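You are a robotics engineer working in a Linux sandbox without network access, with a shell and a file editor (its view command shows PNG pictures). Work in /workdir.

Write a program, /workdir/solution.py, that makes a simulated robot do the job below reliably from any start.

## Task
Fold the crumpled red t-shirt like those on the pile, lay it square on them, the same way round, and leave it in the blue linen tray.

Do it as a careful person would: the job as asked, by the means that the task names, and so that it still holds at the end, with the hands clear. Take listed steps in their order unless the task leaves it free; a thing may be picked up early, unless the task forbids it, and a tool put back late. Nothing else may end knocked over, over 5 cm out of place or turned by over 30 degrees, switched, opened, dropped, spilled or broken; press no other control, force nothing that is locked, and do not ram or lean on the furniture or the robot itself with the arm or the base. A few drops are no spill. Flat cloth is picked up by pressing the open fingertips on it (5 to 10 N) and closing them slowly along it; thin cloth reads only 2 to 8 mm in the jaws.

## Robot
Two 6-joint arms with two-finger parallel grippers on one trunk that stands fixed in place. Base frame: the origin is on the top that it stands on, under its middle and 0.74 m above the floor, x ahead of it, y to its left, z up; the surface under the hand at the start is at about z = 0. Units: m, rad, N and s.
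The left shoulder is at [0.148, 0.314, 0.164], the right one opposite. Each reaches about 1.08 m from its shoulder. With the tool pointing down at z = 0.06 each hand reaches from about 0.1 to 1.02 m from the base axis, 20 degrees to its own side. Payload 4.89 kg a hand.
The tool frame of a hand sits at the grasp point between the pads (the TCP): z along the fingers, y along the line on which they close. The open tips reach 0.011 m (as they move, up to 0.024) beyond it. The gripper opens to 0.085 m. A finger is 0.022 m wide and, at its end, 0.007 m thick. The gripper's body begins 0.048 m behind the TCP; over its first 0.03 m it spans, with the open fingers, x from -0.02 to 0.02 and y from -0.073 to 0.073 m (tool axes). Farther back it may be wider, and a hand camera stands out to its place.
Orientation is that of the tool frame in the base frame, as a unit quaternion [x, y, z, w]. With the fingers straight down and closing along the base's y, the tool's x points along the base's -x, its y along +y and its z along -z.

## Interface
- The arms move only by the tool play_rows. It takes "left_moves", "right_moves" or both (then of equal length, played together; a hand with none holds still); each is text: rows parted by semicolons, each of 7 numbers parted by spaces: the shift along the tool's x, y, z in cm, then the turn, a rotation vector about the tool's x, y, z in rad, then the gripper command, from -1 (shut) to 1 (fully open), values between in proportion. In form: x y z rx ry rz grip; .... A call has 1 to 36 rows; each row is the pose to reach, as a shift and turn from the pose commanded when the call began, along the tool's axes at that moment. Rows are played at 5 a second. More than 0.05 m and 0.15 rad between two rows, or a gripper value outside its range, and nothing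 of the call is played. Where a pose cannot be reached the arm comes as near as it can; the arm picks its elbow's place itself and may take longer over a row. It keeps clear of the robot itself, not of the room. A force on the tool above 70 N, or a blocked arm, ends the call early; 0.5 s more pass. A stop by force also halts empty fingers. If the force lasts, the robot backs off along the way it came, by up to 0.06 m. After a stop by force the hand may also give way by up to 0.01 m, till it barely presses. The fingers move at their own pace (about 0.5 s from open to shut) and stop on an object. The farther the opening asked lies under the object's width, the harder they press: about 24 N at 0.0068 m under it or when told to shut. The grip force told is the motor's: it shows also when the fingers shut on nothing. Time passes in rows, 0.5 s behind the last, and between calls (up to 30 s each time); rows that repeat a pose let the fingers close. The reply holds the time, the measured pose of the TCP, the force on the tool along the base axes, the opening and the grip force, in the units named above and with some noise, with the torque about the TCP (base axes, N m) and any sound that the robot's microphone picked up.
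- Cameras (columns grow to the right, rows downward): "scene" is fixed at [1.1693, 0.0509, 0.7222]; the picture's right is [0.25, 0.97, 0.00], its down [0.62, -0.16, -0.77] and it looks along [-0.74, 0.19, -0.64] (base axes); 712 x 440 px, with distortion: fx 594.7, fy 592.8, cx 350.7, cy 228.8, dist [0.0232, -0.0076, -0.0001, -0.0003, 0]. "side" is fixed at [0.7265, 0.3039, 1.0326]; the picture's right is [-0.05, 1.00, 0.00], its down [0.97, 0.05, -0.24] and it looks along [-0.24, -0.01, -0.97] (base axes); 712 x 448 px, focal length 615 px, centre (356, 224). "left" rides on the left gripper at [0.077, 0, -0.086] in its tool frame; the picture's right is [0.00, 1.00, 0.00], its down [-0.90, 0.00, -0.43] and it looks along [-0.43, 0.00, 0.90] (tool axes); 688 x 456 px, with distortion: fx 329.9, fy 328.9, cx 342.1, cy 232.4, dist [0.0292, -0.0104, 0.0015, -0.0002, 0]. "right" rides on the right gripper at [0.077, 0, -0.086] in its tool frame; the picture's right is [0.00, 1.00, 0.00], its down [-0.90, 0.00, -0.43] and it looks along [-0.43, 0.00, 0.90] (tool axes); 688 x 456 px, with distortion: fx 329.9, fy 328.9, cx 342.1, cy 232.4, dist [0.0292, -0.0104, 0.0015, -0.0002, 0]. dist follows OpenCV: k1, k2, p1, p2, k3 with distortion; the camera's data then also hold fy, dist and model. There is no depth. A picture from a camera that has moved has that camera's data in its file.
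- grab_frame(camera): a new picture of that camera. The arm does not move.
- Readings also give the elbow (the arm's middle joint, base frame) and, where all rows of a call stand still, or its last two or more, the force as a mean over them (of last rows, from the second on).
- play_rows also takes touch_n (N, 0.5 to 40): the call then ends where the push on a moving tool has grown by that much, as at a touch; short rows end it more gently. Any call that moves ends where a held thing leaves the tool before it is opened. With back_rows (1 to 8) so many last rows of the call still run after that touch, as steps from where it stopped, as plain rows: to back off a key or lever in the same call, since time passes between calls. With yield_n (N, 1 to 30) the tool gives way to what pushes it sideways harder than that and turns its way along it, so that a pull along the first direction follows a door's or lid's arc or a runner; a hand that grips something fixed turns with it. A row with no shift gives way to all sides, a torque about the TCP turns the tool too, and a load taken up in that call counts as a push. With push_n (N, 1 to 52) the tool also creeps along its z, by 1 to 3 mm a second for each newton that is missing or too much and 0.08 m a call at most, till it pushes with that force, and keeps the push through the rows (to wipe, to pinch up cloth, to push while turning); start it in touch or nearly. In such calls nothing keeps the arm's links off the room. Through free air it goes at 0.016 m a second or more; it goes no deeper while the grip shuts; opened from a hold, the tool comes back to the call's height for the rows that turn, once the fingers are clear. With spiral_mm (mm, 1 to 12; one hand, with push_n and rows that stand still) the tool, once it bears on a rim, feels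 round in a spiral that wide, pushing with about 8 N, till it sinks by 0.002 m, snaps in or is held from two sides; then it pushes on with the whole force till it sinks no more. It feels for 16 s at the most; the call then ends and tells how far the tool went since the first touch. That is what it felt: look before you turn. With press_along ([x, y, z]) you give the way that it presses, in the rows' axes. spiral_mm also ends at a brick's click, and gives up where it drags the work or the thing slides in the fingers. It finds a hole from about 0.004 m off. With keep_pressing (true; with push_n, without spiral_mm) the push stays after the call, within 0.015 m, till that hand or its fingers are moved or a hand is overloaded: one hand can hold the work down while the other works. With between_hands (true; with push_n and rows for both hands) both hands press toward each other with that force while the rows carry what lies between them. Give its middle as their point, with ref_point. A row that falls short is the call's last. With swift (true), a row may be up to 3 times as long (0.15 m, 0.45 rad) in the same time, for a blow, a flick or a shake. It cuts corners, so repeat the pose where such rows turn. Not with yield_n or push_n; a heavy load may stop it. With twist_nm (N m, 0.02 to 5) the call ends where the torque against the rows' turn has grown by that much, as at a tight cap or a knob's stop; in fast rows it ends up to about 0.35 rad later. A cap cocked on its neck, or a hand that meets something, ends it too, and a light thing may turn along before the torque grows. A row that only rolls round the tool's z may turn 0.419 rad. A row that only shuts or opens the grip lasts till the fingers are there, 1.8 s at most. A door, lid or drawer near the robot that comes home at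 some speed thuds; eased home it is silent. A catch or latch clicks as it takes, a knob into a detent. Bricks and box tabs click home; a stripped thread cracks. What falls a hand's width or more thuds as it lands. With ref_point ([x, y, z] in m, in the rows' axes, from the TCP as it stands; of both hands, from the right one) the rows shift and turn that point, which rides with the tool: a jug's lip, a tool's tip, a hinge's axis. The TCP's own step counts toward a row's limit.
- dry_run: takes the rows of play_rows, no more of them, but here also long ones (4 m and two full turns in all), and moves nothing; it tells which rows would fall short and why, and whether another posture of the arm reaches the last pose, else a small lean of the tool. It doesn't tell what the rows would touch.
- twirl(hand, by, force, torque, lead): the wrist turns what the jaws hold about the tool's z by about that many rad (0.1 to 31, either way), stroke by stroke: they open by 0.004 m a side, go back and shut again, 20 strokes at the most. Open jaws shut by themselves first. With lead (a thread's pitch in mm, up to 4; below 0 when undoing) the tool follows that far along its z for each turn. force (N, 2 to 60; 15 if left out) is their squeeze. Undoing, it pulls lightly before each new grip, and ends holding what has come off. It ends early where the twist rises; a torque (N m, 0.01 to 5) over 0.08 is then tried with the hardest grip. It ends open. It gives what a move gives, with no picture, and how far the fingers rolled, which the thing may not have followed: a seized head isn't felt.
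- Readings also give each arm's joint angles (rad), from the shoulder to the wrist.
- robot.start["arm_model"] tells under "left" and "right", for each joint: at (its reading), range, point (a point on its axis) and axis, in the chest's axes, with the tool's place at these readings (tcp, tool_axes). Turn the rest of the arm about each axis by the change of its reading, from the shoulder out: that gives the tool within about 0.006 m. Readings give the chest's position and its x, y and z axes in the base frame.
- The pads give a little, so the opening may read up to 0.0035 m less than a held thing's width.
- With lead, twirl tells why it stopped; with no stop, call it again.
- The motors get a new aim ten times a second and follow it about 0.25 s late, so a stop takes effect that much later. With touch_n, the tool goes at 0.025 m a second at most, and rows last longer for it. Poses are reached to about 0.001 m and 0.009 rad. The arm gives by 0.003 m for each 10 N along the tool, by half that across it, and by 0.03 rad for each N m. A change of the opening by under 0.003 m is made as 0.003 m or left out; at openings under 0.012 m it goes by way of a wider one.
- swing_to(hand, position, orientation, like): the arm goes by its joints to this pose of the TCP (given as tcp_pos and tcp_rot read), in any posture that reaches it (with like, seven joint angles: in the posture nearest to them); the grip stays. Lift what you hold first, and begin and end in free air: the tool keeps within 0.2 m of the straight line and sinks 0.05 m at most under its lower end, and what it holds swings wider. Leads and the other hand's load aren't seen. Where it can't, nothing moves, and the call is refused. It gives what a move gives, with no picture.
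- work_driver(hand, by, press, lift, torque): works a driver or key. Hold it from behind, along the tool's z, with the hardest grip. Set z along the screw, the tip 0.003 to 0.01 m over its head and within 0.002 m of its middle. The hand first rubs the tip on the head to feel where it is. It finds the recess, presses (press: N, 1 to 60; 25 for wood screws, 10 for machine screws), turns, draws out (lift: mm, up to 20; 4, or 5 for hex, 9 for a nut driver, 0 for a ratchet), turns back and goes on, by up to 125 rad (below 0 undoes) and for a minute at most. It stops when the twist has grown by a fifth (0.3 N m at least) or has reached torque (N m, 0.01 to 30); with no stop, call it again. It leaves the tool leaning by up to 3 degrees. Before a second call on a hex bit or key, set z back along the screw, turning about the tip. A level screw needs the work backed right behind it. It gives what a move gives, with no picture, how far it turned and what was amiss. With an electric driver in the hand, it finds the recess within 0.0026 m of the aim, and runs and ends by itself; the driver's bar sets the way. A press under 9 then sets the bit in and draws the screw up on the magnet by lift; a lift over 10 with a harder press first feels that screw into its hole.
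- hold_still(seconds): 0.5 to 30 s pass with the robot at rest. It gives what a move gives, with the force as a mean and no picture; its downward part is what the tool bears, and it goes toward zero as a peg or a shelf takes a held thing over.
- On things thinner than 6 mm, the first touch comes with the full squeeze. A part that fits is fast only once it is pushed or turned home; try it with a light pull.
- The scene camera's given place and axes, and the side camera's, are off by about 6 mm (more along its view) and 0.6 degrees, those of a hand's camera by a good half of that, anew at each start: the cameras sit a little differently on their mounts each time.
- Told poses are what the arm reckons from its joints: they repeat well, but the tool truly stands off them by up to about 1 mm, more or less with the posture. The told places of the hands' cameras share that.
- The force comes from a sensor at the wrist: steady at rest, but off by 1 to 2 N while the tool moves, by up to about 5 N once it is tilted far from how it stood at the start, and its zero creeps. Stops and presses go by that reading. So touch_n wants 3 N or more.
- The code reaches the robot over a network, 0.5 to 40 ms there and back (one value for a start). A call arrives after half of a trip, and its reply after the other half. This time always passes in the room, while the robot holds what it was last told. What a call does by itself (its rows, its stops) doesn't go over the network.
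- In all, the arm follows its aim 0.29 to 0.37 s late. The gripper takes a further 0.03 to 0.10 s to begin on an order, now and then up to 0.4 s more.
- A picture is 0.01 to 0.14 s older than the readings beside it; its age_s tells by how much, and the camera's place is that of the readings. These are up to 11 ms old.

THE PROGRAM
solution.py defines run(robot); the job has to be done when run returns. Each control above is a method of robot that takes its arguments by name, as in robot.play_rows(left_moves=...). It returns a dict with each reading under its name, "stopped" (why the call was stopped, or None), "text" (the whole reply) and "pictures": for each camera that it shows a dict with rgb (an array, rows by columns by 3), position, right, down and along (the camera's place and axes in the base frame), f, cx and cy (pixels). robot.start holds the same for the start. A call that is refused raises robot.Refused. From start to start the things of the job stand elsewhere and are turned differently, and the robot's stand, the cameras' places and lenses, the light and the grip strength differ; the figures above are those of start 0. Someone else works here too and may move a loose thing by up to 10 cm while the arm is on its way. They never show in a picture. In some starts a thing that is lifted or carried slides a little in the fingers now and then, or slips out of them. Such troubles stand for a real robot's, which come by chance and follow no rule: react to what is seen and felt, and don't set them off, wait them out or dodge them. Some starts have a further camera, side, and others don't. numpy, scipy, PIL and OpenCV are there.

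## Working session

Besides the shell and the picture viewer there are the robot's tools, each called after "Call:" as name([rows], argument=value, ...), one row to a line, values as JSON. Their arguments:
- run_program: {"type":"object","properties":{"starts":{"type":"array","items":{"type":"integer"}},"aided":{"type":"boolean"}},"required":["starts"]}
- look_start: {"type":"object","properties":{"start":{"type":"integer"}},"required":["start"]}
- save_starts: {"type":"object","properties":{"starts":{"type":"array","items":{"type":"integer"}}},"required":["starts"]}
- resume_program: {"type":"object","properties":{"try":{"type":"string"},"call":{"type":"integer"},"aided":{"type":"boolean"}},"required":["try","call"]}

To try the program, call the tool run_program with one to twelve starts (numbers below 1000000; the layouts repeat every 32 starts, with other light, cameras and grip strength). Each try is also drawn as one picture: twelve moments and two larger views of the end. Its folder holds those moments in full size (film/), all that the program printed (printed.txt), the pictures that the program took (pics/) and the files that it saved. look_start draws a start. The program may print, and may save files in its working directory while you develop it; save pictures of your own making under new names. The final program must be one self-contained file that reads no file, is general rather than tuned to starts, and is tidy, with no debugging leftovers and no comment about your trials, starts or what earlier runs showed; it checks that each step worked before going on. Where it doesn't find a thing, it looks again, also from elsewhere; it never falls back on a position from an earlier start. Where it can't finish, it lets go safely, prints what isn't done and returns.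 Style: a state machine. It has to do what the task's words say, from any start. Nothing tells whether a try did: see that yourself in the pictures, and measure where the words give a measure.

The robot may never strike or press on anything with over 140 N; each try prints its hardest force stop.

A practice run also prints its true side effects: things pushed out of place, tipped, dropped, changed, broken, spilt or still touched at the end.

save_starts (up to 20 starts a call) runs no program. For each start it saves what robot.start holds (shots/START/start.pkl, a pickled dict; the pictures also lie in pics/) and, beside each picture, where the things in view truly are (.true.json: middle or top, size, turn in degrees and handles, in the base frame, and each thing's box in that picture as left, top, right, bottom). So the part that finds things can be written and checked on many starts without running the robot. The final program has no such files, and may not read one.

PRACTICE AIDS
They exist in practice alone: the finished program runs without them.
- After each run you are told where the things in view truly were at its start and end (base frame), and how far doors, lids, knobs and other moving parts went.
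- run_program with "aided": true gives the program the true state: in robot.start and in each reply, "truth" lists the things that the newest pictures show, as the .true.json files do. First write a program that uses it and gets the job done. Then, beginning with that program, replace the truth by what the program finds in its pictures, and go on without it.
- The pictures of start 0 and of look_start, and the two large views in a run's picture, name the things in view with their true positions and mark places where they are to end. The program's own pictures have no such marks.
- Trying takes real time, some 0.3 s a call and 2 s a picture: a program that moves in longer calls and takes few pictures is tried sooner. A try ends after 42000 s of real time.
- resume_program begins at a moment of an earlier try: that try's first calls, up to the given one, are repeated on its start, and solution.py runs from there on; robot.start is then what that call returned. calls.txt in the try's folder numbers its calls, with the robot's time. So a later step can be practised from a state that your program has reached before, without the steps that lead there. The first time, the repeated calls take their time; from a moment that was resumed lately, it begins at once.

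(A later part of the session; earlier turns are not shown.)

```bash
cd /workdir; cat src/c_job.py | head -520
```

```text
# ---------------------------------------------------------------- where and how to lay the shirt

DIAGONAL = 0.7
# The pairs of corners from which the shirt hangs open, with the cost of the creases that each leaves.
HOLD_COSTS = {("hem", "hem"): 0, ("hem", "shoulder"): 0, ("hem", "sleeve"): 10}
PACKET = 0.368
WAIST = SHIRT_LENGTH - PACKET
GATHER = 0.022
HOVER = 0.1
# The robot's seconds after which no new round is begun, and after which the job is given up; troubles put up with.
LAST_ROUND, TIME_LIMIT, PATIENCE = 750, 1100, 20
FAST, CARRY, SLOW = 0.55, 0.33, 0.15
HANG_PLACE = np.array([0.48, 0.0])
CAMERA = np.array([0.077, 0, -0.086 - FINGERTIP])
PLACES = Frame(*(lambda x, y, angle: (np.c_[x.ravel(), y.ravel()], angle.ravel()))(
    *np.meshgrid(np.arange(0.1, 0.85, 0.02), np.arange(-0.45, 0.55, 0.02), np.arange(-24, 24) * PI / 24)))

# The hands' zigzag over the pile: speed, distance back from the last place, height.
ZIGZAG = [(CARRY, 0.055, 0.51), (0.2, 0.313, 0.298), (0.2, 0.15, 0.18), (0.2, 0.033, 0.067), (0.1, 0, 0.018)]
# How far inside the pile's edge the hands end: the one at the shoulder, and the one at the waist.
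LAST_INSETS = (0.006, 0.02)
# A hand scoops up all layers of a crease: how far in it grips, how much it is tilted, and how far it sweeps.
BITE, TILT, SWEEP = 0.033, 0.45, 0.027

# How a held shirt comes to lie: the hands' speed and places at each stage, the way that they draw it,
# and the points that it then covers.
Layout = namedtuple("Layout", "stages way cover")
# A layout put somewhere, a name for the hold, and the places where the hands pinch.
Option = namedtuple("Option", "cost layout frame hold points", defaults=[None, None])


def ramp(value, easy, limit):
    """A cost that begins at an easy value, grows steeply near a limit and has no bound a little beyond it."""
    square = np.maximum((value - easy) / (limit - easy), 0) ** 2
    return np.where(square > 1.5, np.inf, square + 2 * square * square * square)


def reach_effort(hand, point, height=0.0):
    """A rough cost of having a hand at a place."""
    own, other = (length(point - BASES[h][:2]) for h in (hand, OTHER[hand]))
    return (ramp(np.hypot(own, max(height - 0.16, 0)), 0.85, 1.04) + ramp(own, 0.34, 0.24)
            + ramp(other, 0.33, 0.2) + ramp(length(point), 0.3, 0.14) + 5 * ramp(point[..., 0], 0.2, -0.15))


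def effort(left, right, heights=(0.0, 0.0)):
    """A rough cost of having both hands at places."""
    crossed = np.abs(wrap(bearing(left - right) - bearing((left + right) / 2 + [0.3, 0]) - PI / 2))
    return sum(map(reach_effort, HANDS, (left, right), heights)) + ramp(crossed, 0.7, 2.2)


def either_way(*pairs):
    """The cost of taking both hands through pairs of places, whichever hand takes which."""
    return np.minimum(sum(effort(a, b) for a, b in pairs), sum(effort(b, a) for a, b in pairs))


def drawn_flat(ends, way, depth, cover):
    """The layout of a shirt that hangs by two points and is drawn over the table until they are at their ends."""
    path = [(CARRY, depth + 0.05, depth + 0.04), (CARRY, 0.86 * depth, 0.8 * depth), (0.38, 0.42 * depth, 0.35 * depth),
            (0.3, 0.06, 0.035), (SLOW, 0, 0.012)]
    return Layout([(speed, lifted({hand: end - back * unit(way) for hand, end in ends.items()}, height))
                   for speed, back, height in path], way, cover)


def turned_over(starts, ends, rise, height):
    """The stages that take two held points over to their ends in low arcs."""
    return [(SLOW if angle > 3 else 0.28,
             {hand: np.array([*(start + (ends[hand] - start) * (1 - math.cos(angle)) / 2),
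                              height + rise * length(ends[hand] - start) * math.sin(angle)])
              for hand, start in starts.items()}) for angle in np.linspace(0, PI, 7)[1:]]


def rough_layouts(span):
    """The layouts of a shirt that is held by any two points."""
    depth = np.interp(span, [0.5, 0.72], [0.62, 0.47])
    cover = cover_points(np.array([[0, span / 2], [0, -span / 2], [-depth, -0.17], [-depth, 0.17]]))
    return [drawn_flat({"left": np.array([0, y]), "right": np.array([0, -y])}, 0.0, depth, cover)
            for y in (span / 2, -span / 2)]


def hold_of(corners):
    """The kinds of two corners, if the shirt hangs open from them."""
    kinds, sides = zip(*sorted(corners))
    return kinds if kinds in HOLD_COSTS and (sides[0] == sides[1]) == (kinds[0] != kinds[1]) else None


def flat_layout(corners):
    """The layout of a shirt that is held by its hem or by one side."""
    ends = dict(zip(HANDS, map(grasp_place, corners)))
    way = bearing(ends["left"] - ends["right"]) + PI / 2
    way += PI * ((COVER.mean(0) - ends["left"]) @ unit(way) > 0)
    cover = COVER[(COVER - ends["left"]) @ unit(way) < 0.04]
    return drawn_flat(ends, way, ((ends["left"] - OUTLINE) @ unit(way)).max() - 0.015, cover)


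def spanned(layout, span):
    """The layout with the hands a given distance apart."""
    stages = [(speed, spaced((ends["left"] + ends["right"])[:2] / 2, bearing(ends["left"] - ends["right"]), span,
                             ends["left"][2])) for speed, ends in layout.stages]
    return layout._replace(stages=stages)


def folded_places(places, side):
    """Where places on one side go when it is folded in."""
    return places * [1, -1] + [0, side * (2 * SIDE_FOLD + GATHER)]


def hem_places(side):
    """Where the hem is pinched once one side is folded in."""
    return np.array([[INSET, side * (SIDE_FOLD - INSET)], [INSET, -side * 0.2]])


def raised_places(places, side):
    """Where places on the hem go when it is brought up over the waist."""
    return places * [-1, 1] + [2 * WAIST - GATHER, 0] - [[0, side * 0.014], [0, 0]]


def crease_places(side):
    """Where the half folded shirt is held on its folded side: at the shoulder and at the waist."""
    return np.array([[0.55, side * (SIDE_FOLD - BITE)], [WAIST + 0.035, side * (SIDE_FOLD - BITE)]])


def pile_layout(hands, side, places=None, middle=WAIST + PACKET / 2):
    """The layout, in the pile's frame, of the half folded shirt that is held at two places on its crease."""
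    places = crease_places(side) if places is None else places
    along = middle - places[:, 0] + [-0.005, 0.005]
    stages = [(speed, {hand: np.array([x, side * (SIDE_FOLD - inset - back), PILE_TOP + height])
                       for hand, x, inset in zip(hands, along, LAST_INSETS)}) for speed, back, height in ZIGZAG]
    return Layout(stages, side * PI / 2, PILE_OUTLINE)


def stage_effort(points, frames):
    return effort(*(frames.world(points[hand]) for hand in HANDS), [points[hand][2] for hand in HANDS])


def placements(layout, room, goal):
    """Options of frames in which the shirt could be laid out, the best first."""
    def kept(frames, cost):
        return Frame(frames.origin[cost < np.inf], frames.angle[cost < np.inf]), cost[cost < np.inf]

    way, across = unit(layout.way), unit(layout.way + PI / 2)
    farthest, *_, last = sorted((points for _, points in layout.stages), key=lambda points: points["left"][:2] @ way)
    frames = PLACES.moved(-layout.cover.mean(0))
    frames, cost = kept(frames, stage_effort(last, frames))
    for end in last.values():
        cost += ramp(room.free(frames.world(end)), 0.06, 0.02)
        cost += ramp(room.off_tray(frames.world(end[:2] - 0.1 * way)), 0.06, 0.02)
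    frames, cost = kept(frames, cost + stage_effort(farthest, frames))
    spread = (layout.cover - farthest["left"][:2]) @ across
    curtain = frames.world(farthest["left"][:2] + np.linspace(spread.min(), spread.max(), 9)[:, None, None] * across)
    cost += 3 * ramp(off_robot(curtain).min(0), 0.16, 0.06) + ramp(room.off_counter(curtain).min(0), 0.15, 0.05)
    frames, cost = kept(frames, cost)
    points = frames.world(layout.cover[:, None])
    off = (room.on_table(points) < 0).mean(0)
    cost += 3 * ramp(off, 0, 0.3) + 25 * off
    cost += 3 * ramp(room.off_tray(points).min(0), 0.04, -0.03) + 3 * ramp(off_robot(points).min(0), 0.05, 0)
    frames, cost = kept(frames, cost)
    cost += goal(frames)
    return [Option(cost[k], layout, Frame(frames.origin[k], frames.angle[k]))
            for k in np.argsort(cost)[:36:3] if cost[k] < np.inf]


def trail_lines(hand, room):
    """Frames along whose x a hand could trail the shirt, whose far end comes to lie a little past their origin."""
    start, end = PLACES.world([-0.08, 0]), PLACES.world([0.7, 0])
    cost = reach_effort(hand, start, 0.82) + 2 * ramp(room.on_table(start), 0.12, -0.03) + ramp(-end[:, 0], -0.35, -0.15)
    cost += 3 * ramp(room.on_table(end), 0.06, -0.12) + 4 * ramp(room.off_tray(PLACES.world([0.47, 0])), 0.2, 0.04)
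    for x in (0.02, 0.3):
        cost += effort(**{hand: end, OTHER[hand]: PLACES.world([x, 0])}) / 2
    for x in (-0.02, 0.14, 0.3):
        cost += 2 * ramp(room.free(PLACES.world([x, 0])), 0.15, 0.04)
    for x in (0.4, 0.55, 0.7):
        cost += ramp(off_robot(PLACES.world([x, 0])), 0.22, 0.1)
    return [Frame(PLACES.origin[k], PLACES.angle[k]) for k in np.argsort(cost)[:30:2] if cost[k] < np.inf]


def pair_step(speed, left, right, grip=SHUT, tilt=None, rests=False, pause=0.0):
    """A step of both hands, which head along the line between them; a tilt points their fingers off it that way."""
    yaw = wrap(bearing(np.subtract(left, right)), PI / 2)
    leans = ANY_LEAN if tilt is None else BOTH_TIPS_DOWN + [0, np.dot(tilt, unit(yaw + PI / 2))]
    return Step(speed, {hand: Aim(point, yaw, grip, leans, rests) for hand, point in zip(HANDS, (left, right))}, pause)


def lifted(points, height):
    return {hand: np.array([*point[:2], height]) for hand, point in points.items()}


def shifted(points, across, rise=0.0):
    return {hand: point + [*across, rise] for hand, point in points.items()}


def descent(points, grip=AJAR, tilt=(0, 0)):
    """Steps that bring the open fingers of both hands down on two places."""
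    return [pair_step(speed, **shifted(points, (0, 0), rise), grip=grip, tilt=tilt, rests=True)
            for speed, rise in [(FAST, HOVER), (0.25, 0.025), (0.08, 0)]]


def spaced(middle, angle, span, height):
    return lifted({"left": middle + unit(angle) * span / 2, "right": middle - unit(angle) * span / 2}, height)


def carry_steps(points, middle, target, clearance):
    """Steps that lift two held points above the middle of the cloth and swing them round to above a target."""
    (start, line), (end, final) = (((p["left"] + p["right"])[:2] / 2, (p["left"] - p["right"])[:2])
                                   for p in (points, target))
    first, last = wrap(bearing(line), PI / 2), wrap(bearing(final), PI / 2)
    route = [(start + 0.4 * (middle - start), first, 0.3)]
    route += [(middle + share * (end - middle), first + share * (last - first), 1) for share in np.linspace(0, 1, 4)]
    steps = []
    for centre, angle, rise in route:
        ends = spaced(centre, angle, length(line) + rise * (length(final) - length(line)), 0)
        for hand in HANDS:
            ends[hand][2] = (1 - rise) * points[hand][2] + rise * (target[hand][2] + clearance)
        steps.append(pair_step(CARRY, **ends))
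    return steps


def placed_stages(layout, frame):
    return [(speed, {hand: np.array([*frame.world(p), p[2]]) for hand, p in ends.items()}) for speed, ends in layout.stages]


def lay_legs(option):
    """Legs that let the held shirt down and let go of it."""
    stages = placed_stages(option.layout, option.frame)
    return [[pair_step(speed, **ends) for speed, ends in stages],
            [pair_step(speed, **shifted(stages[-1][1], (0, 0), rise), grip=AJAR, pause=pause)
             for speed, rise, pause in [(SLOW, 0, 0.35), (CARRY, 0.11, 0)]]]


def hanging_legs(points, middle, option, slack=0.0):
    """Legs that hang the shirt from two held points above where it is to be let down, do so, and let go of it.

    The hands get no farther apart on the way there than they are at first.
    """
    ends = placed_stages(option.layout, option.frame)[0][1]
    line = ends["left"] - ends["right"]
    span = min(length(line) - slack, length(points["left"] - points["right"]) + 0.01)
    target = spaced((ends["left"] + ends["right"])[:2] / 2, bearing(line), span, ends["left"][2])
    carry = carry_steps(points, middle, target, 0.03) + [pair_step(0.07, **target)] * (not slack)
    return [carry, *lay_legs(option)]


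def drape_legs(points, inward, layout, pile, last_tilt):
    """Legs that scoop up a crease at two points, peel it off the table, carry it to the pile, drape it and let go."""
    stages = placed_stages(layout, pile)
    back, peeled = -unit(pile.angle + layout.way), shifted(points, 0.1 * inward, 0.17)
    peel = [pair_step(SLOW, **shifted(points, 0.005 * inward, 0.04), tilt=TILT * inward),
            pair_step(0.25, **peeled, tilt=TILT * inward)]
    carry = carry_steps(peeled, (peeled["left"] + peeled["right"])[:2] / 2 + 0.1 * inward, stages[0][1], 0.04)
    down = [pair_step(speed, **ends, tilt=last_tilt * back if k > 2 else None) for k, (speed, ends) in enumerate(stages)]
    let_go = [pair_step(speed, **shifted(stages[-1][1], -away * back, rise), grip=NARROW, tilt=tilt, pause=pause)
              for speed, away, rise, tilt, pause in [(SLOW, 0, 0.004, last_tilt * back, 0.4),
                                                     (0.08, 0.03, 0.025, last_tilt * back, 0), (CARRY, 0.02, 0.11, None, 0)]]
    return [descent(shifted(points, -SWEEP * inward, -0.001), WIDE, TILT * inward), peel,
            carry + [down[0]._replace(speed=0.12, pause=0.6)], down[1:], let_go]


def push_ways(tray, axis, distance, gap):
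    """Ways to set the open fingertips beside the tray and push it along one of its axes.

    On its left the hand leans over the tray, as the counter overhangs there.
    """
    way = np.eye(2)[axis] * np.sign(distance)
    lean, slant, aside = (0.42, 0.24, 0.02) if way[1] < 0 else (-0.12, -0.1, 0)
    side = Frame(tray.world([aside, 0] - way * (TRAY_HALF[axis] + 0.0115)), tray.angle + bearing(way))

    def at(speed, ahead, height, turn):
        aim = Aim([*side.world([ahead + slant * height, 0]), height], side.angle + turn, WIDE,
                  np.array([[-lean * math.cos(turn), 0]]), True)
        return Step(speed, {"left": aim})

    end = abs(distance)
    return [([at(FAST, -0.008, 0.19, turn), at(0.25, -gap, 0.05, turn)], [at(0.1, -gap, 0.002, turn)],
             [at(0.1, end, 0.002, turn), at(0.1, end - 0.02, 0.006, turn), at(0.3, end - 0.03, 0.19, turn)])
            for turn in (0, PI)]


def camera_aim(place, target, yaw):
    """The aim that puts a hand's camera at a place, with a target in the part of its picture that is clear."""
    offset = Frame(place[:2], yaw).local(target)
    lean = math.atan2(length(offset), place[2]) * unit(bearing(offset)) + [-0.22, 0]
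    point = place - attitude(np.array([[0, 0, 0, yaw, *lean]])).apply(CAMERA)[0]
    return Aim(point, yaw, OPEN, lean[None])


def reach_steps(hand, place, yaw, height):
    """Steps that bring one hand's open fingers down on a place, while the other hand goes to rest."""
    steps = [Step(speed, {hand: Aim([*place, height + rise], yaw, AJAR, BOTH_TIPS_DOWN, True)})
             for speed, rise in [(FAST, 0.15), (0.25, 0.027), (0.08, 0)]]
    steps[0].aims[OTHER[hand]] = rest_aim(OTHER[hand])
    return steps


def swing_steps(hand, points, yaw, pause=0.0):
    """Steps that take one holding hand through points, while the other hand goes to rest."""
    steps = [Step(CARRY, {hand: Aim(point, yaw, SHUT)}) for point in points]
    return [Step(CARRY, {**steps[0].aims, OTHER[hand]: rest_aim(OTHER[hand])}, pause), *steps[1:]]


def rest_aim(hand):
    return Aim(BASES[hand] + [0.34, 0, 0.26], 0.0, OPEN)


# ---------------------------------------------------------------- the job

class Job:
    """The state machine: each state does one step and returns the next state."""

    def __init__(self, robot):
        self.robot = robot
        fixed = [p["position"] for name, p in robot.start["pictures"].items() if name not in HANDS]
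        self.room = Room(fixed)
        self.arms = Arms(robot, self.room)
        self.home = self.pile = None
        self.cloth = self.shirt = self.laid = self.side = self.grasps = self.middle = self.carriers = None
        self.holder = self.line = self.span = self.option = self.finals = None
        self.expected = HANG_PLACE
        self.corners, self.holds, self.tried = {}, [], []
        self.trailings = self.scoops = self.drapes = self.misses = 0
        self.restart = self.survey
        self.undone = {"folded": "the shirt is not folded on the pile"}

    def late(self, seconds):
        return self.arms.reply["clock"] - self.robot.start["clock"] > seconds

    # ------------------------------------------------------------ looking

    def look(self, targets, height, keep=(), aside=(0, 0)):
        """Views from above some targets, one for each hand named; the other hand rests or keeps still."""
        for pull, drop, turn in itertools.product((0, 0.08, 0.16, 0.26), (0, 0.07), (PI / 2, 2.3, 0.5)):
            aims = {hand: rest_aim(hand) for hand in HANDS if hand not in keep}
            for hand, target in targets.items():
                outward = target - BASES[hand][:2]
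                place = target + aside - unit(bearing(outward)) * pull * np.sign(length(outward) - 0.4)
                aims[hand] = camera_aim(np.array([*place, height - drop]), target, turn * np.sign(BASES[hand][1]))
            try:
                self.arms.go(Step(FAST, aims), period=2 * PI)
            except NoWay:
                continue
            return [View(self.robot.grab_frame(camera=hand)["pictures"][hand], hand, self.arms) for hand in targets]
        raise NoWay("there is no place to look from")

    def look_around(self, centre, height=0.68, spread=0.17):
        centre = np.clip(centre, [0.3, -0.25], [0.7, 0.3])
        return self.look({"left": centre + [0, spread], "right": centre - [0, spread]}, height)

    def see_cloth(self, height=0.68, spread=0.17):
        """Looks where the shirt is expected, and again from above what shows of it if that is not all."""
        views = self.look_around(self.expected, height, spread)
        if tray_strays(views, self.room):
            self.follow_tray()
        for centre in ([0.35, 0.2], [0.6, -0.15], None):
            try:
                self.cloth = Cloth(views, self.room)
                if self.cloth.hidden < 0.0005 or centre is None:
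                    break
                centre = (self.cloth.centre + centre) / 2
            except Unseen:
                if centre is None:
                    raise
            views += self.look_around(centre)
        self.expected = self.cloth.centre
        return self.cloth

    def see_tray(self):
        """Finds the tray from above its right side, where the pile does not hide its rim."""
        for height in (0.62, 0.7, 0.55):
            views = self.look({"left": self.room.tray.origin}, height, aside=(0, -0.09))
            tray, seen = find_tray(views, self.room.tray)
            self.room.tray = Frame(tray.origin, wrap(2 * tray.angle, 2 * self.room.tray.angle) / 2)
            if seen > 0.95:
                break
        return views

    def follow_tray(self):
        """Finds the tray again; if someone else has moved it, it belongs where they put it."""
        before = self.room.tray
        views = self.see_tray()
        tray = self.room.tray
        if length(tray.origin - before.origin) > 0.025:
            self.home, self.pile = (Frame(tray.world(before.local(frame.origin)), frame.angle + tray.angle - before.angle)
                                    for frame in (self.home, self.pile))
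        return views

    # ------------------------------------------------------------ handling

    def first(self, choices, legs, **settings):
        """The first of some choices whose legs the arms can serve, with these planned."""
        for choice in choices:
            try:
                return choice, self.arms.plan(*legs(choice), **settings)[1]
            except NoWay:
                continue
        raise NoWay("the arms cannot make the move")

    def choose(self, options, legs, **settings):
        """The cheapest option whose legs the arms can serve, with these planned."""
        return self.first(sorted(options, key=lambda option: option.cost)[:16], legs, **settings)

    def easiest(self, ways, **settings):
        """The one of some ways to make a move, each given as legs of steps, that strains the arms least, planned."""
        def cost(legs):
            try:
                return self.arms.plan(*legs, **settings)[0]
            except NoWay:
                return np.inf

        return self.arms.plan(*min(ways, key=cost), **settings)[1]

    def stretch(self, limit):
        """Moves the hands apart until the cloth between them is taut; returns their distance."""
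        left, right = map(self.arms.point, HANDS)
        angle = bearing(left - right)

        def legs(aside):
            return [[pair_step(0.05, **spaced((left + right)[:2] / 2 + aside * unit(angle), angle, limit, left[2]))]]

        self.arms.follow(self.first((0, 0.025, -0.025, 0.05, -0.05), legs)[1][0], touch_n=4)
        return length(self.arms.point("left") - self.arms.point("right"))

    def lay(self, option, legs):
        """Follows legs that end with letting go of the shirt, and notes how it should lie."""
        arms = self.arms
        for leg in legs[:-1]:
            arms.follow(leg)
        self.shirt, self.expected = option.frame, option.frame.world(option.layout.cover.mean(0))
        self.laid = np.array([arms.point(hand)[:2] for hand in HANDS])
        self.holds.append(option.hold)
        arms.holding.clear()
        arms.follow(legs[-1])

    def turn_over(self, options):
        """Pinches two places of the lying shirt and turns them over by the cheapest option, which it returns."""
        option, legs = self.choose(options, lambda option: [descent(option.points), *lay_legs(option)],
                                   twists=(0, -0.6, 0.6, PI / 2))
        self.arms.follow(legs[0])
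        self.arms.pinch(HANDS)
        self.lay(option, legs[1:])
        return option

    def fold_options(self, shirt, places, targets, arc, cover, hold, cost=0.0):
        """Options for turning two places of the lying shirt over to their targets, with either hand at each."""
        options = []
        for hands in (HANDS, HANDS[::-1]):
            starts, ends = dict(zip(hands, places)), dict(zip(hands, targets))
            total = cost + sum(effort(**{hand: shirt.world(p[hand]) for hand in HANDS}) for p in (starts, ends))
            points = lifted({hand: shirt.world(place) for hand, place in starts.items()}, 0.003)
            if min(self.room.free(shirt.world(places))) > 0.003:
                options.append(Option(total, Layout(turned_over(starts, ends, *arc), 0, cover), shirt, hold, points))
        return options

    def move_tray(self, target):
        """Pushes the tray with the left hand's fingertips until its middle is at a place."""
        gaps = itertools.cycle((0.01, 0.017, 0.005))
        gap = next(gaps)
        for _ in range(6):
            views = self.see_tray()
            tray = self.room.tray
            error = tray.local(target)
            if np.abs(error).max() < 0.022:
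                return views
            axis = int(np.abs(error).argmax())
            approach, sink, push = self.easiest(push_ways(tray, axis, error[axis], gap), period=2 * PI,
                                                room=self.room.for_pushing())
            self.arms.follow(approach)
            if self.arms.follow(sink, touch_n=6) and self.arms.lowest("left") > 0.006:
                gap = next(gaps)
                self.arms.go(Step(SLOW, {"left": self.arms.here("left", self.arms.backward("left", 0.12))}),
                             room=self.room.for_pushing())
                continue
            self.arms.follow(push)
            self.room.tray = tray.moved(np.eye(2)[axis] * error[axis])
        raise Trouble("the tray does not go where it is pushed")

    # ------------------------------------------------------------ what makes a place good for the next step

    def diagonal_goal(self, frames):
        """A doubled shirt should have each end of its fold, and the corner opposite, where the hands can take them."""
        sides = [(frames.world([0, y * self.span / 2]), frames.world([-0.42, y * 0.12])) for y in (-1, 1)]
        return sum(np.minimum(3 * ramp(self.room.free(far), 0.05, -0.05) + 2 * either_way((end, far)), 8)
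                   for end, far in sides)

    def open_goal(self, frames, face_up):
        """A shirt that is only spread should lie where the hands can take it again and lay it on its face."""
        cost = np.full(len(frames.angle), 25.0)
        for corners, options in self.finals.items():
            if options:
                places = [frames.world(grasp_place((kind, -side if face_up else side))) for kind, side in corners]
                grasp = 2 * effort(*places) + sum(ramp(self.room.free(place), 0.05, 0.015) for place in places)
                cost = np.minimum(cost, grasp + options[0].cost + HOLD_COSTS[hold_of(corners)])
        return cost + 8

    def flat_goal(self, frames, corners):
        """A shirt on its face should lie where a side can be folded in; a held shoulder lets its sleeve fall over."""
        costs = []
        for side in [side for side in (1, -1) if ("shoulder", side) not in corners]:
            places = np.array([grasp_place((kind, side)) for kind in ("hem", "sleeve")])
            starts, ends = (frames.world(p[:, None]) for p in (places, folded_places(places, side)))
            cost = either_way(starts, ends) + 2 * ramp(self.room.free(starts), 0.06, 0.012).sum(0)
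            open_to = cost < np.inf
            cost[open_to] += self.fold_goal(Frame(frames.origin[open_to], frames.angle[open_to]), side)
            costs.append(cost)
        again = sum((length(frames.world(PRINT) - old.world(PRINT)) < 0.1) & (np.abs(wrap(frames.angle - old.angle)) < 0.3)
                    for old in self.tried)
        return np.min(costs, 0) + 0.7 * again ** 2

    def fold_goal(self, frames, side):
        """A shirt with one side folded in should lie where its hem can be brought up and its crease be taken."""
        hem = hem_places(side)
        hem, raised = (frames.world(places[:, None]) for places in (hem, raised_places(hem, side)))
        top = frames.world(np.array([[SHIRT_LENGTH, 0.07], [SHIRT_LENGTH, -0.07], [SHOULDER, side * SIDE_FOLD],
                                     [SHOULDER, -side * SIDE_FOLD]])[:, None])
        cost = either_way(hem, raised) + 2 * ramp(self.room.free(hem), 0.08, 0.015).sum(0)
        return cost + 2 * ramp(self.room.free(top), 0.06, 0.0).sum(0) + self.docks(frames, side)[1].min(0)

    def docks(self, shirts, side):
        """Places for the tray, with the hands that take half folded shirts there, and the cost of each for each shirt."""
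        rim = shirts.world(rim_points(folded_outline(side, WAIST), 0.12)[:, None])
        grasps, wrists = (shirts.world(crease_places(side)[:, None] + [0, side * out]) for out in (0.03, 0.1))
```

```bash
cd /workdir; sed -n 520,883p src/c_job.py
```

```text
        grasps, wrists = (shirts.world(crease_places(side)[:, None] + [0, side * out]) for out in (0.03, 0.1))
        ways, costs = [], []
        for hands, shift in itertools.product((HANDS, HANDS[::-1]), np.arange(0, 0.4, 0.03)):
            dock = self.home.moved([0, -shift])
            cost = sum(8 * reach_effort(hand, dock.world(points[hand]), points[hand][2])
                       for _, points in pile_layout(hands, side).stages for hand in HANDS) + 2 * shift + 0.5 * (shift > 0)
            if cost < np.inf or not ways:
                ways.append((dock, hands))
                costs.append(cost + effort(**dict(zip(hands, grasps)))
                             + 3 * ramp(outside_box(dock.local(rim), TRAY_HALF).min(0), 0.07, 0.01)
                             + 3 * ramp(outside_box(dock.local(wrists), TRAY_HALF).min(0), 0.06, 0.01))
        return ways, np.array(costs)

    def plan_drape(self, hands, pile, room):
        points = lifted(dict(zip(hands, self.shirt.world(self.grasps))), 0.0)
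        legs = partial(drape_legs, points, -self.side * self.shirt.y, pile_layout(hands, self.side, self.grasps, self.middle), pile)
        return self.first((0.45, 0.2, 0), legs, twists=(0, -0.25, 0.25, -0.45, 0.45), room=room)[1]

    def tray_away(self):
        return length(self.room.tray.origin - self.home.origin) > 0.032

    # ------------------------------------------------------------ states

    def survey(self):
        """Finds the table, the tray and the pile."""
        views = self.look_around(np.array([0.45, 0.05]), 0.72, 0.24)
        try:
            self.room.tray = find_tray(views)[0]
        except Unseen:
            views += self.look_around(np.array([0.3, 0.3])) + self.look_around(np.array([0.6, -0.2]))
            self.room.tray = find_tray(views)[0]
        above = self.see_tray()
        self.pile = find_pile(above, self.room.tray)
        self.room.tray = self.home = Frame(self.room.tray.origin, wrap(2 * self.room.tray.angle, 2 * self.pile.angle) / 2)
        self.room.table, self.room.table_half = find_table(views + above, self.home)
        self.restart = self.assess
        try:
            self.cloth = Cloth(views + above, self.room)
        except Unseen:
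            return self.assess
        self.expected = self.cloth.centre
        return self.pull_out if self.cloth.area < 0.12 else self.assess

    def assess(self):
        """Looks how the shirt lies and chooses what to do with it."""
        try:
            cloth = self.see_cloth()
        except Unseen:
            return self.take_back
        laid, self.laid, self.trailings = self.laid, None, 0
        drawn = laid is not None and self.holds[-1] in HOLD_COSTS
        angles = [self.shirt.angle] if drawn else np.arange(12) * PI / 6
        self.shirt, likeness = cloth.match([OUTLINE] + [fallen(OUTLINE, side) for side in (1, -1) if drawn], angles) if cloth.area > 0.2 else (None, 0)
        if likeness > (0.7 if drawn else 0.8):
            self.shirt, misfit = cloth.align(self.shirt, BODY_RIM)
            self.corners = {name: cloth.grasp_near(self.shirt.world(place), self.shirt.angle + way, 0.12)
                            for name, (place, way) in CORNERS.items()}
            if not cloth.face_up and not np.any(misfit > np.where(BODY_RIM[:, 0] > 0.5, 0.025, 0.085)):
                return self.fold_side
        else:
            self.corners = cloth.as_laid(laid) if laid is not None else {}
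        return self.spread if len(self.corners) > 1 else self.pull_out

    def pull_out(self):
        """Pinches a tip of the heap and lifts it."""
        if self.cloth.area < 0.12:
            self.see_cloth(0.5, 0.13)
        tips = [(self.cloth.grasp_near(tip, way, 0.01), way) for tip, way in self.cloth.tips()]
        tips = [(place, way) for place, way in tips if self.room.free(place) > 0.01]

        def legs(choice):
            (place, way), hand = choice
            return reach_steps(hand, place, way, 0.003), swing_steps(hand, [[*(place + self.cloth.centre) / 2, 0.3]], way)

        (_, self.holder), (approach, rise) = self.first(itertools.product(tips[self.misses % 3:] + tips, HANDS), legs,
                                                        twists=(0, -0.5, 0.5, -1, 1))
        self.arms.follow(approach)
        self.arms.pinch([self.holder])
        self.arms.follow(rise)
        return self.put_down if self.tray_away() else self.trail

    def trail(self):
        """Hangs the shirt from one hand and trails it on the table, so that its lowest corner ends farthest off."""
        hand = self.holder

        def legs(line):
            points = [[*line.world([x, 0]), z] for x, z in [(-0.08, 0.82), (0.3, 0.52), (0.6, 0.3), (0.7, 0.27)]]
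            return [swing_steps(hand, points, bearing(line.world([0.3, 0]) - BASES[hand][:2]), 0.6)]

        self.line, (leg,) = self.first(trail_lines(hand, self.room), legs, twists=(0, -0.8, 0.8, PI / 2), loose=[hand])
        self.arms.follow(leg)
        self.trailings += 1
        return self.take_far_end

    def take_far_end(self):
        """Takes the trailing end with the free hand and stretches the shirt between the hands."""
        arms, line, hand = self.arms, self.line, OTHER[self.holder]
        cloth = Cloth(self.look({hand: line.world([0.16, 0])}, 0.6, keep=[self.holder]), self.room)
        tip = cloth.rim[(cloth.rim @ line.x).argmin()]
        if sample(cloth.clear, tip - 0.02 * line.x) < 0.5:
            raise Trouble("the shirt's far end is not in sight")
        held = {self.holder: arms.point(self.holder), **lifted({hand: cloth.grasp_near(tip, line.angle + PI, 0.01)}, 0.003)}
        span = min(length(held["left"] - held["right"]) + 0.05, 0.74)
        hopeful = span > 0.6 or self.trailings > 2
        down = [Step(step.speed, {hand: step.aims[hand]}) for step in descent(held)]
        hang = carry_steps(held, HANG_PLACE, spaced(HANG_PLACE, PI / 2, span if hopeful else 0.3, 0.62), 0)
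        approach, hang = arms.plan(down, hang, twists=(0, -0.8, 0.8, PI / 2), loose=[self.holder])[1]
        arms.follow(approach)
        arms.pinch([hand])
        arms.follow(hang)
        if hopeful:
            self.span = self.stretch(0.82) - 0.025
            if self.span > DIAGONAL or self.trailings > 2:
                return self.lay_open
        return self.let_hang(hand)

    def let_hang(self, hand):
        """Leaves the shirt that both hands hold to one of them."""
        arms = self.arms
        line = arms.point("left") - arms.point("right")
        if length(line) > 0.33:
            arms.go(pair_step(CARRY, **spaced(HANG_PLACE, bearing(line), 0.3, 0.7)))
        arms.release([OTHER[hand]], rise=0)
        self.holder = hand
        return self.trail

    def lay_open(self):
        """Lays the shirt down from the two corners by which it is stretched."""
        options = [option._replace(hold="diagonal") for layout in rough_layouts(self.span)
                   for option in placements(layout, self.room, self.diagonal_goal)]
        points = {hand: self.arms.point(hand) for hand in HANDS}
        self.lay(*self.choose(options, partial(hanging_legs, points, HANG_PLACE)))
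        return self.assess

    def spread(self):
        """Hangs the shirt from two corners, if it can so that it comes to lie on its face."""
        places = {name: p for name, p in self.corners.items() if p is not None and self.room.free(p) > 0.008}
        self.finals = {corners: placements(flat_layout(corners), self.room, partial(self.flat_goal, corners=corners))
                       for corners in itertools.permutations(CORNERS, 2) if hold_of(corners)}
        options = []
        for names, mirror in itertools.product(itertools.permutations(places, 2), (1, -1)):
            hold = hold_of(names)
            cost = effort(*(places[name] for name in names)) + HOLD_COSTS.get(hold, np.inf) + 2 * max(self.holds[-3:].count(hold) - 1, 0)
            if cost < np.inf:
                corners = tuple((kind, side * mirror) for kind, side in names)
                face_up = self.cloth.face_up == (mirror > 0)
                found = not face_up and self.finals.get(corners)
                found = found or placements(flat_layout(corners), self.room, partial(self.open_goal, face_up=face_up))
                points = lifted(dict(zip(HANDS, (places[name] for name in names))), 0.003)
                options += [option._replace(cost=cost + option.cost + 0.3 * rank, hold=hold, points=points)
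                            for rank, option in enumerate(found)]
        middle = np.clip(self.cloth.centre, HANG_PLACE - [0.06, 0.2], HANG_PLACE + 0.1)
        try:
            self.option, legs = self.choose(
                options, lambda option: [descent(option.points), *hanging_legs(option.points, middle, option, 0.04)],
                twists=(0, -0.7, 0.7, PI / 2))
        except NoWay:
            return self.pull_out
        self.arms.follow(legs[0])
        self.arms.pinch(HANDS)
        self.arms.follow(legs[1])
        return self.draw_flat

    def draw_flat(self):
        """Stretches the hanging shirt and draws it over the table until it lies flat."""
        ends = self.option.layout.stages[0][1]
        span = length(ends["left"] - ends["right"])
        taut = min(self.stretch(span + 0.04) - 0.015, span + 0.01)
        if taut < span - 0.11:
            return self.let_hang("left")
        options = [self.option._replace(layout=spanned(self.option.layout, width)) for width in (taut, taut - 0.025)]
        self.lay(*self.first(options, lay_legs))
        self.tried.append(self.shirt)
        return self.assess

    def fold_side(self):
        """Folds one side in over the back, by its hem corner and its sleeve."""
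        options = []
        for side in (1, -1):
            places = [self.corners[kind, side] for kind in ("hem", "sleeve")]
            if all(place is not None for place in places) and side * self.shirt.local(places[1])[1] > 0.29:
                shirt = self.cloth.straightened(self.shirt, side)
                places = shirt.local(places)
                cost = min(self.fold_goal(Frame([shirt.origin], np.array([shirt.angle])), side)[0], 99)
                options += self.fold_options(shirt, places, folded_places(places, side), (0.27, 0.012),
                                             folded_outline(side, 0), side, cost)
        try:
            self.side = self.turn_over(options).hold
        except NoWay:
            return self.spread
        return self.fold_hem

    def fold_hem(self):
        """Checks the folded side, and brings the hem up to the shoulders."""
        cloth, side = self.see_cloth(), self.side
        outline = folded_outline(side, 0)
        shirt, likeness = cloth.match([outline, fallen(outline, -side)], [self.shirt.angle])
        self.shirt = shirt = cloth.squared(shirt, side, (0.06, 0.18, 0.3, 0.42, 0.54))
        self.corners = {name: cloth.grasp_near(shirt.world(place), shirt.angle + way, 0.12)
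                        for name, (place, way) in CORNERS.items() if name[1] != side}
        if likeness < 0.85 or cloth.face_up or cloth.lettered:
            return self.spread
        places = hem_places(side)
        places[1, 1] = -side * min(cloth.edge(shirt, (0.07, 0), (0, -side)) - 0.025, 0.2)
        places[:, 0] = [0.12 - cloth.edge(shirt, (0.12, y), (-1, 0)) + INSET for y in places[:, 1]]
        try:
            self.turn_over(self.fold_options(shirt, places, raised_places(places, side), (0.3, 0.018),
                                             folded_outline(side, WAIST), "waist"))
        except NoWay:
            return self.spread
        self.scoops = 0
        return self.measure

    def measure(self):
        """Checks the half folded shirt and finds the places to take it by."""
        cloth, side = self.see_cloth(0.55, 0.13), self.side
        outline = folded_outline(side, WAIST)
        shirt, likeness = cloth.match([outline, fallen(outline, -side)], [self.shirt.angle])
        if likeness < 0.8:
            raise Trouble("the hem is not folded up neatly")
        self.shirt = shirt = cloth.squared(shirt, side, (0.36, 0.42, 0.48, 0.54))
        waists = [0.45 - cloth.edge(shirt, (0.45, side * y), (-1, 0)) for y in (0.1, -0.1)]
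        self.grasps = crease_places(side)
        self.grasps[:, 0] = max(shirt.local(self.laid), key=lambda p: side * p[1])[0] + 0.008, waists[0] + 0.035
        self.grasps[:, 1] += [side * (cloth.edge(shirt, (x, 0), (0, side)) - SIDE_FOLD) for x in self.grasps[:, 0]]
        self.middle = (SHIRT_LENGTH + np.mean(waists)) / 2
        return self.fetch_tray

    def fetch_tray(self):
        """Brings the tray to a place where both hands can drape the shirt on its pile."""
        self.follow_tray()
        ways, costs = self.docks(self.shirt, self.side)
        room = copy.copy(self.room)
        for k in np.argsort(costs[:, 0])[:min(np.isfinite(costs).sum(), 10)]:
            room.tray, self.carriers = ways[k]
            try:
                self.plan_drape(self.carriers, room.tray, room)
            except NoWay:
                continue
            self.pile = find_pile(self.move_tray(room.tray.origin), self.room.tray)
            return self.drape
        self.tried += [self.shirt] * 2
        raise NoWay("the arms cannot take the shirt to the pile")

    def drape(self):
        """Lifts the shirt by its folded side and lets it down on the pile in a zigzag that tucks the other side under."""
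        arms = self.arms
        approach, peel, *legs = self.plan_drape(self.carriers, self.pile, self.room)
        arms.follow(approach)
        arms.pinch(HANDS, 4)
        arms.follow(peel)
        if self.left_behind() and self.scoops < 3:
            self.scoops += 1
            arms.follow(Leg(peel.poses[::-1] + 0.006 * np.eye(7)[2], peel.seconds[-1] - peel.seconds[::-1]))
            arms.release()
            return self.measure
        self.lay(Option(0, Layout([], 0, PILE_OUTLINE), self.pile, "crease"), legs)
        self.drapes += 1
        self.restart = self.check
        return self.check

    def left_behind(self):
        """Whether cloth still lies where the shoulder was before the folded side was peeled off the table."""
        hand = self.carriers[0]
        plan = Plan([View(self.robot.grab_frame(camera=hand)["pictures"][hand], hand, self.arms)], 0.006)
        spot = self.shirt.world(inner_points(box([0.04, 0.02]), 0.005) + [0.56, self.side * 0.11])
        return sample(plan.red, spot).mean() > 0.5 * sample(plan.seen, spot).mean()

    def check(self):
        """Looks whether the shirt lies square on the pile; if not, and while there is time, it is folded anew."""
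        flaws = packet_flaws(self.follow_tray(), self.pile)
        worst = max(flaws, key=flaws.get)
        if flaws[worst] < 0.9 + 0.1 * self.drapes:
            del self.undone["folded"]
        elif self.late(LAST_ROUND):
            self.undone["folded"] = f"the shirt lies on the pile, but {worst}"
        else:
            print(f"check: {worst}")
            self.restart = self.assess
            return self.take_back
        return self.finish

    def take_back(self):
        """Feels for the shirt on the pile, pinches it and lifts it off."""
        arms = self.arms
        spots = np.roll([(-0.1, -0.08), (0.0, 0.0), (0.1, 0.08), (0.1, -0.08), (-0.1, 0.08)], -self.misses, 0)

        def legs(choice):
            place, hand = choice
            down = reach_steps(hand, place, self.pile.angle, PILE_TOP + 0.05)
            sink = Step(0.1, {hand: down[-1].aims[hand]._replace(point=[*place, PILE_TOP + 0.003])})
            return down, [sink], swing_steps(hand, [[*place, 0.3]], self.pile.angle)

        (_, hand), (approach, sink, rise) = self.first(itertools.product(self.pile.world(spots), HANDS), legs,
                                                       room=self.room.for_pushing())
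        arms.follow(approach)
        arms.follow(sink, touch_n=4)
        arms.pinch([hand])
        arms.follow(rise)
        return self.put_down

    def put_down(self):
        """Lets the shirt down in a heap where the table has the most room."""
        arms = self.arms
        hand = max(arms.holding, key=lambda holder: arms.point(holder)[2])
        if len(arms.holding) > 1:
            arms.release([OTHER[hand]], rise=0)
        places = np.unique(PLACES.origin, axis=0)
        cost = reach_effort(hand, places, 0.6) + length(places - HANG_PLACE) - 20 * np.minimum(self.room.free(places), 0.25)

        def legs(choice):
            place, height = choice
            above = arms.point(hand)[:2] + 0.2 * (place - arms.point(hand)[:2])
            return [swing_steps(hand, [[*above, height], [*place, height], [*place, 0.14]], arms.pose[hand][YAW])]

        (self.expected, _), (leg,) = self.first(itertools.product(places[np.argsort(cost)[:40:8]], (0.72, 0.55, 0.4)), legs,
                                                twists=(0, -0.8, 0.8, PI / 2), loose=[hand])
        arms.follow(leg)
        arms.release([hand])
        return self.make_room if self.restart == self.assess else self.restart

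    def make_room(self):
        """Pushes the tray out of the way of the spreading."""
        if self.tray_away():
            self.follow_tray()
            self.move_tray(self.home.origin)
        return self.assess

    def finish(self):
        """Puts the tray back and takes the hands away."""
        self.restart = self.finish
        if self.home is not None and length(self.room.tray.origin - self.home.origin) > 0.022:
            self.undone["tray"] = "the tray is not back in its place"
            self.move_tray(self.home.origin)
        self.undone.pop("tray", None)
        self.arms.go(Step(FAST, {hand: rest_aim(hand) for hand in HANDS}), period=2 * PI)

    def recover(self):
        """Puts down what the hands still hold and begins again with a look."""
        arms = self.arms
        self.laid = None
        if self.misses <= PATIENCE and any(arms.point(hand)[2] > 0.15 for hand in arms.holding):
            return self.put_down
        arms.release()
        return self.restart

    def step(self, state):
        """Runs a state and returns the next one, or nothing once the job has ended."""
        if state in (self.survey, self.assess, self.check) and (self.late(TIME_LIMIT) or self.misses >= PATIENCE):
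            return self.finish
        try:
            return state()
        except Exception as trouble:
            print(f"{state.__name__}: {trouble}")
            self.misses += 1
            return self.recover if self.misses < PATIENCE + 5 else None


def run(robot):
    job = Job(robot)
    state = job.survey
    while state:
        state = job.step(state)
    print("not done: " + "; ".join(job.undone.values()) if job.undone else "the shirt lies folded on the pile")
```

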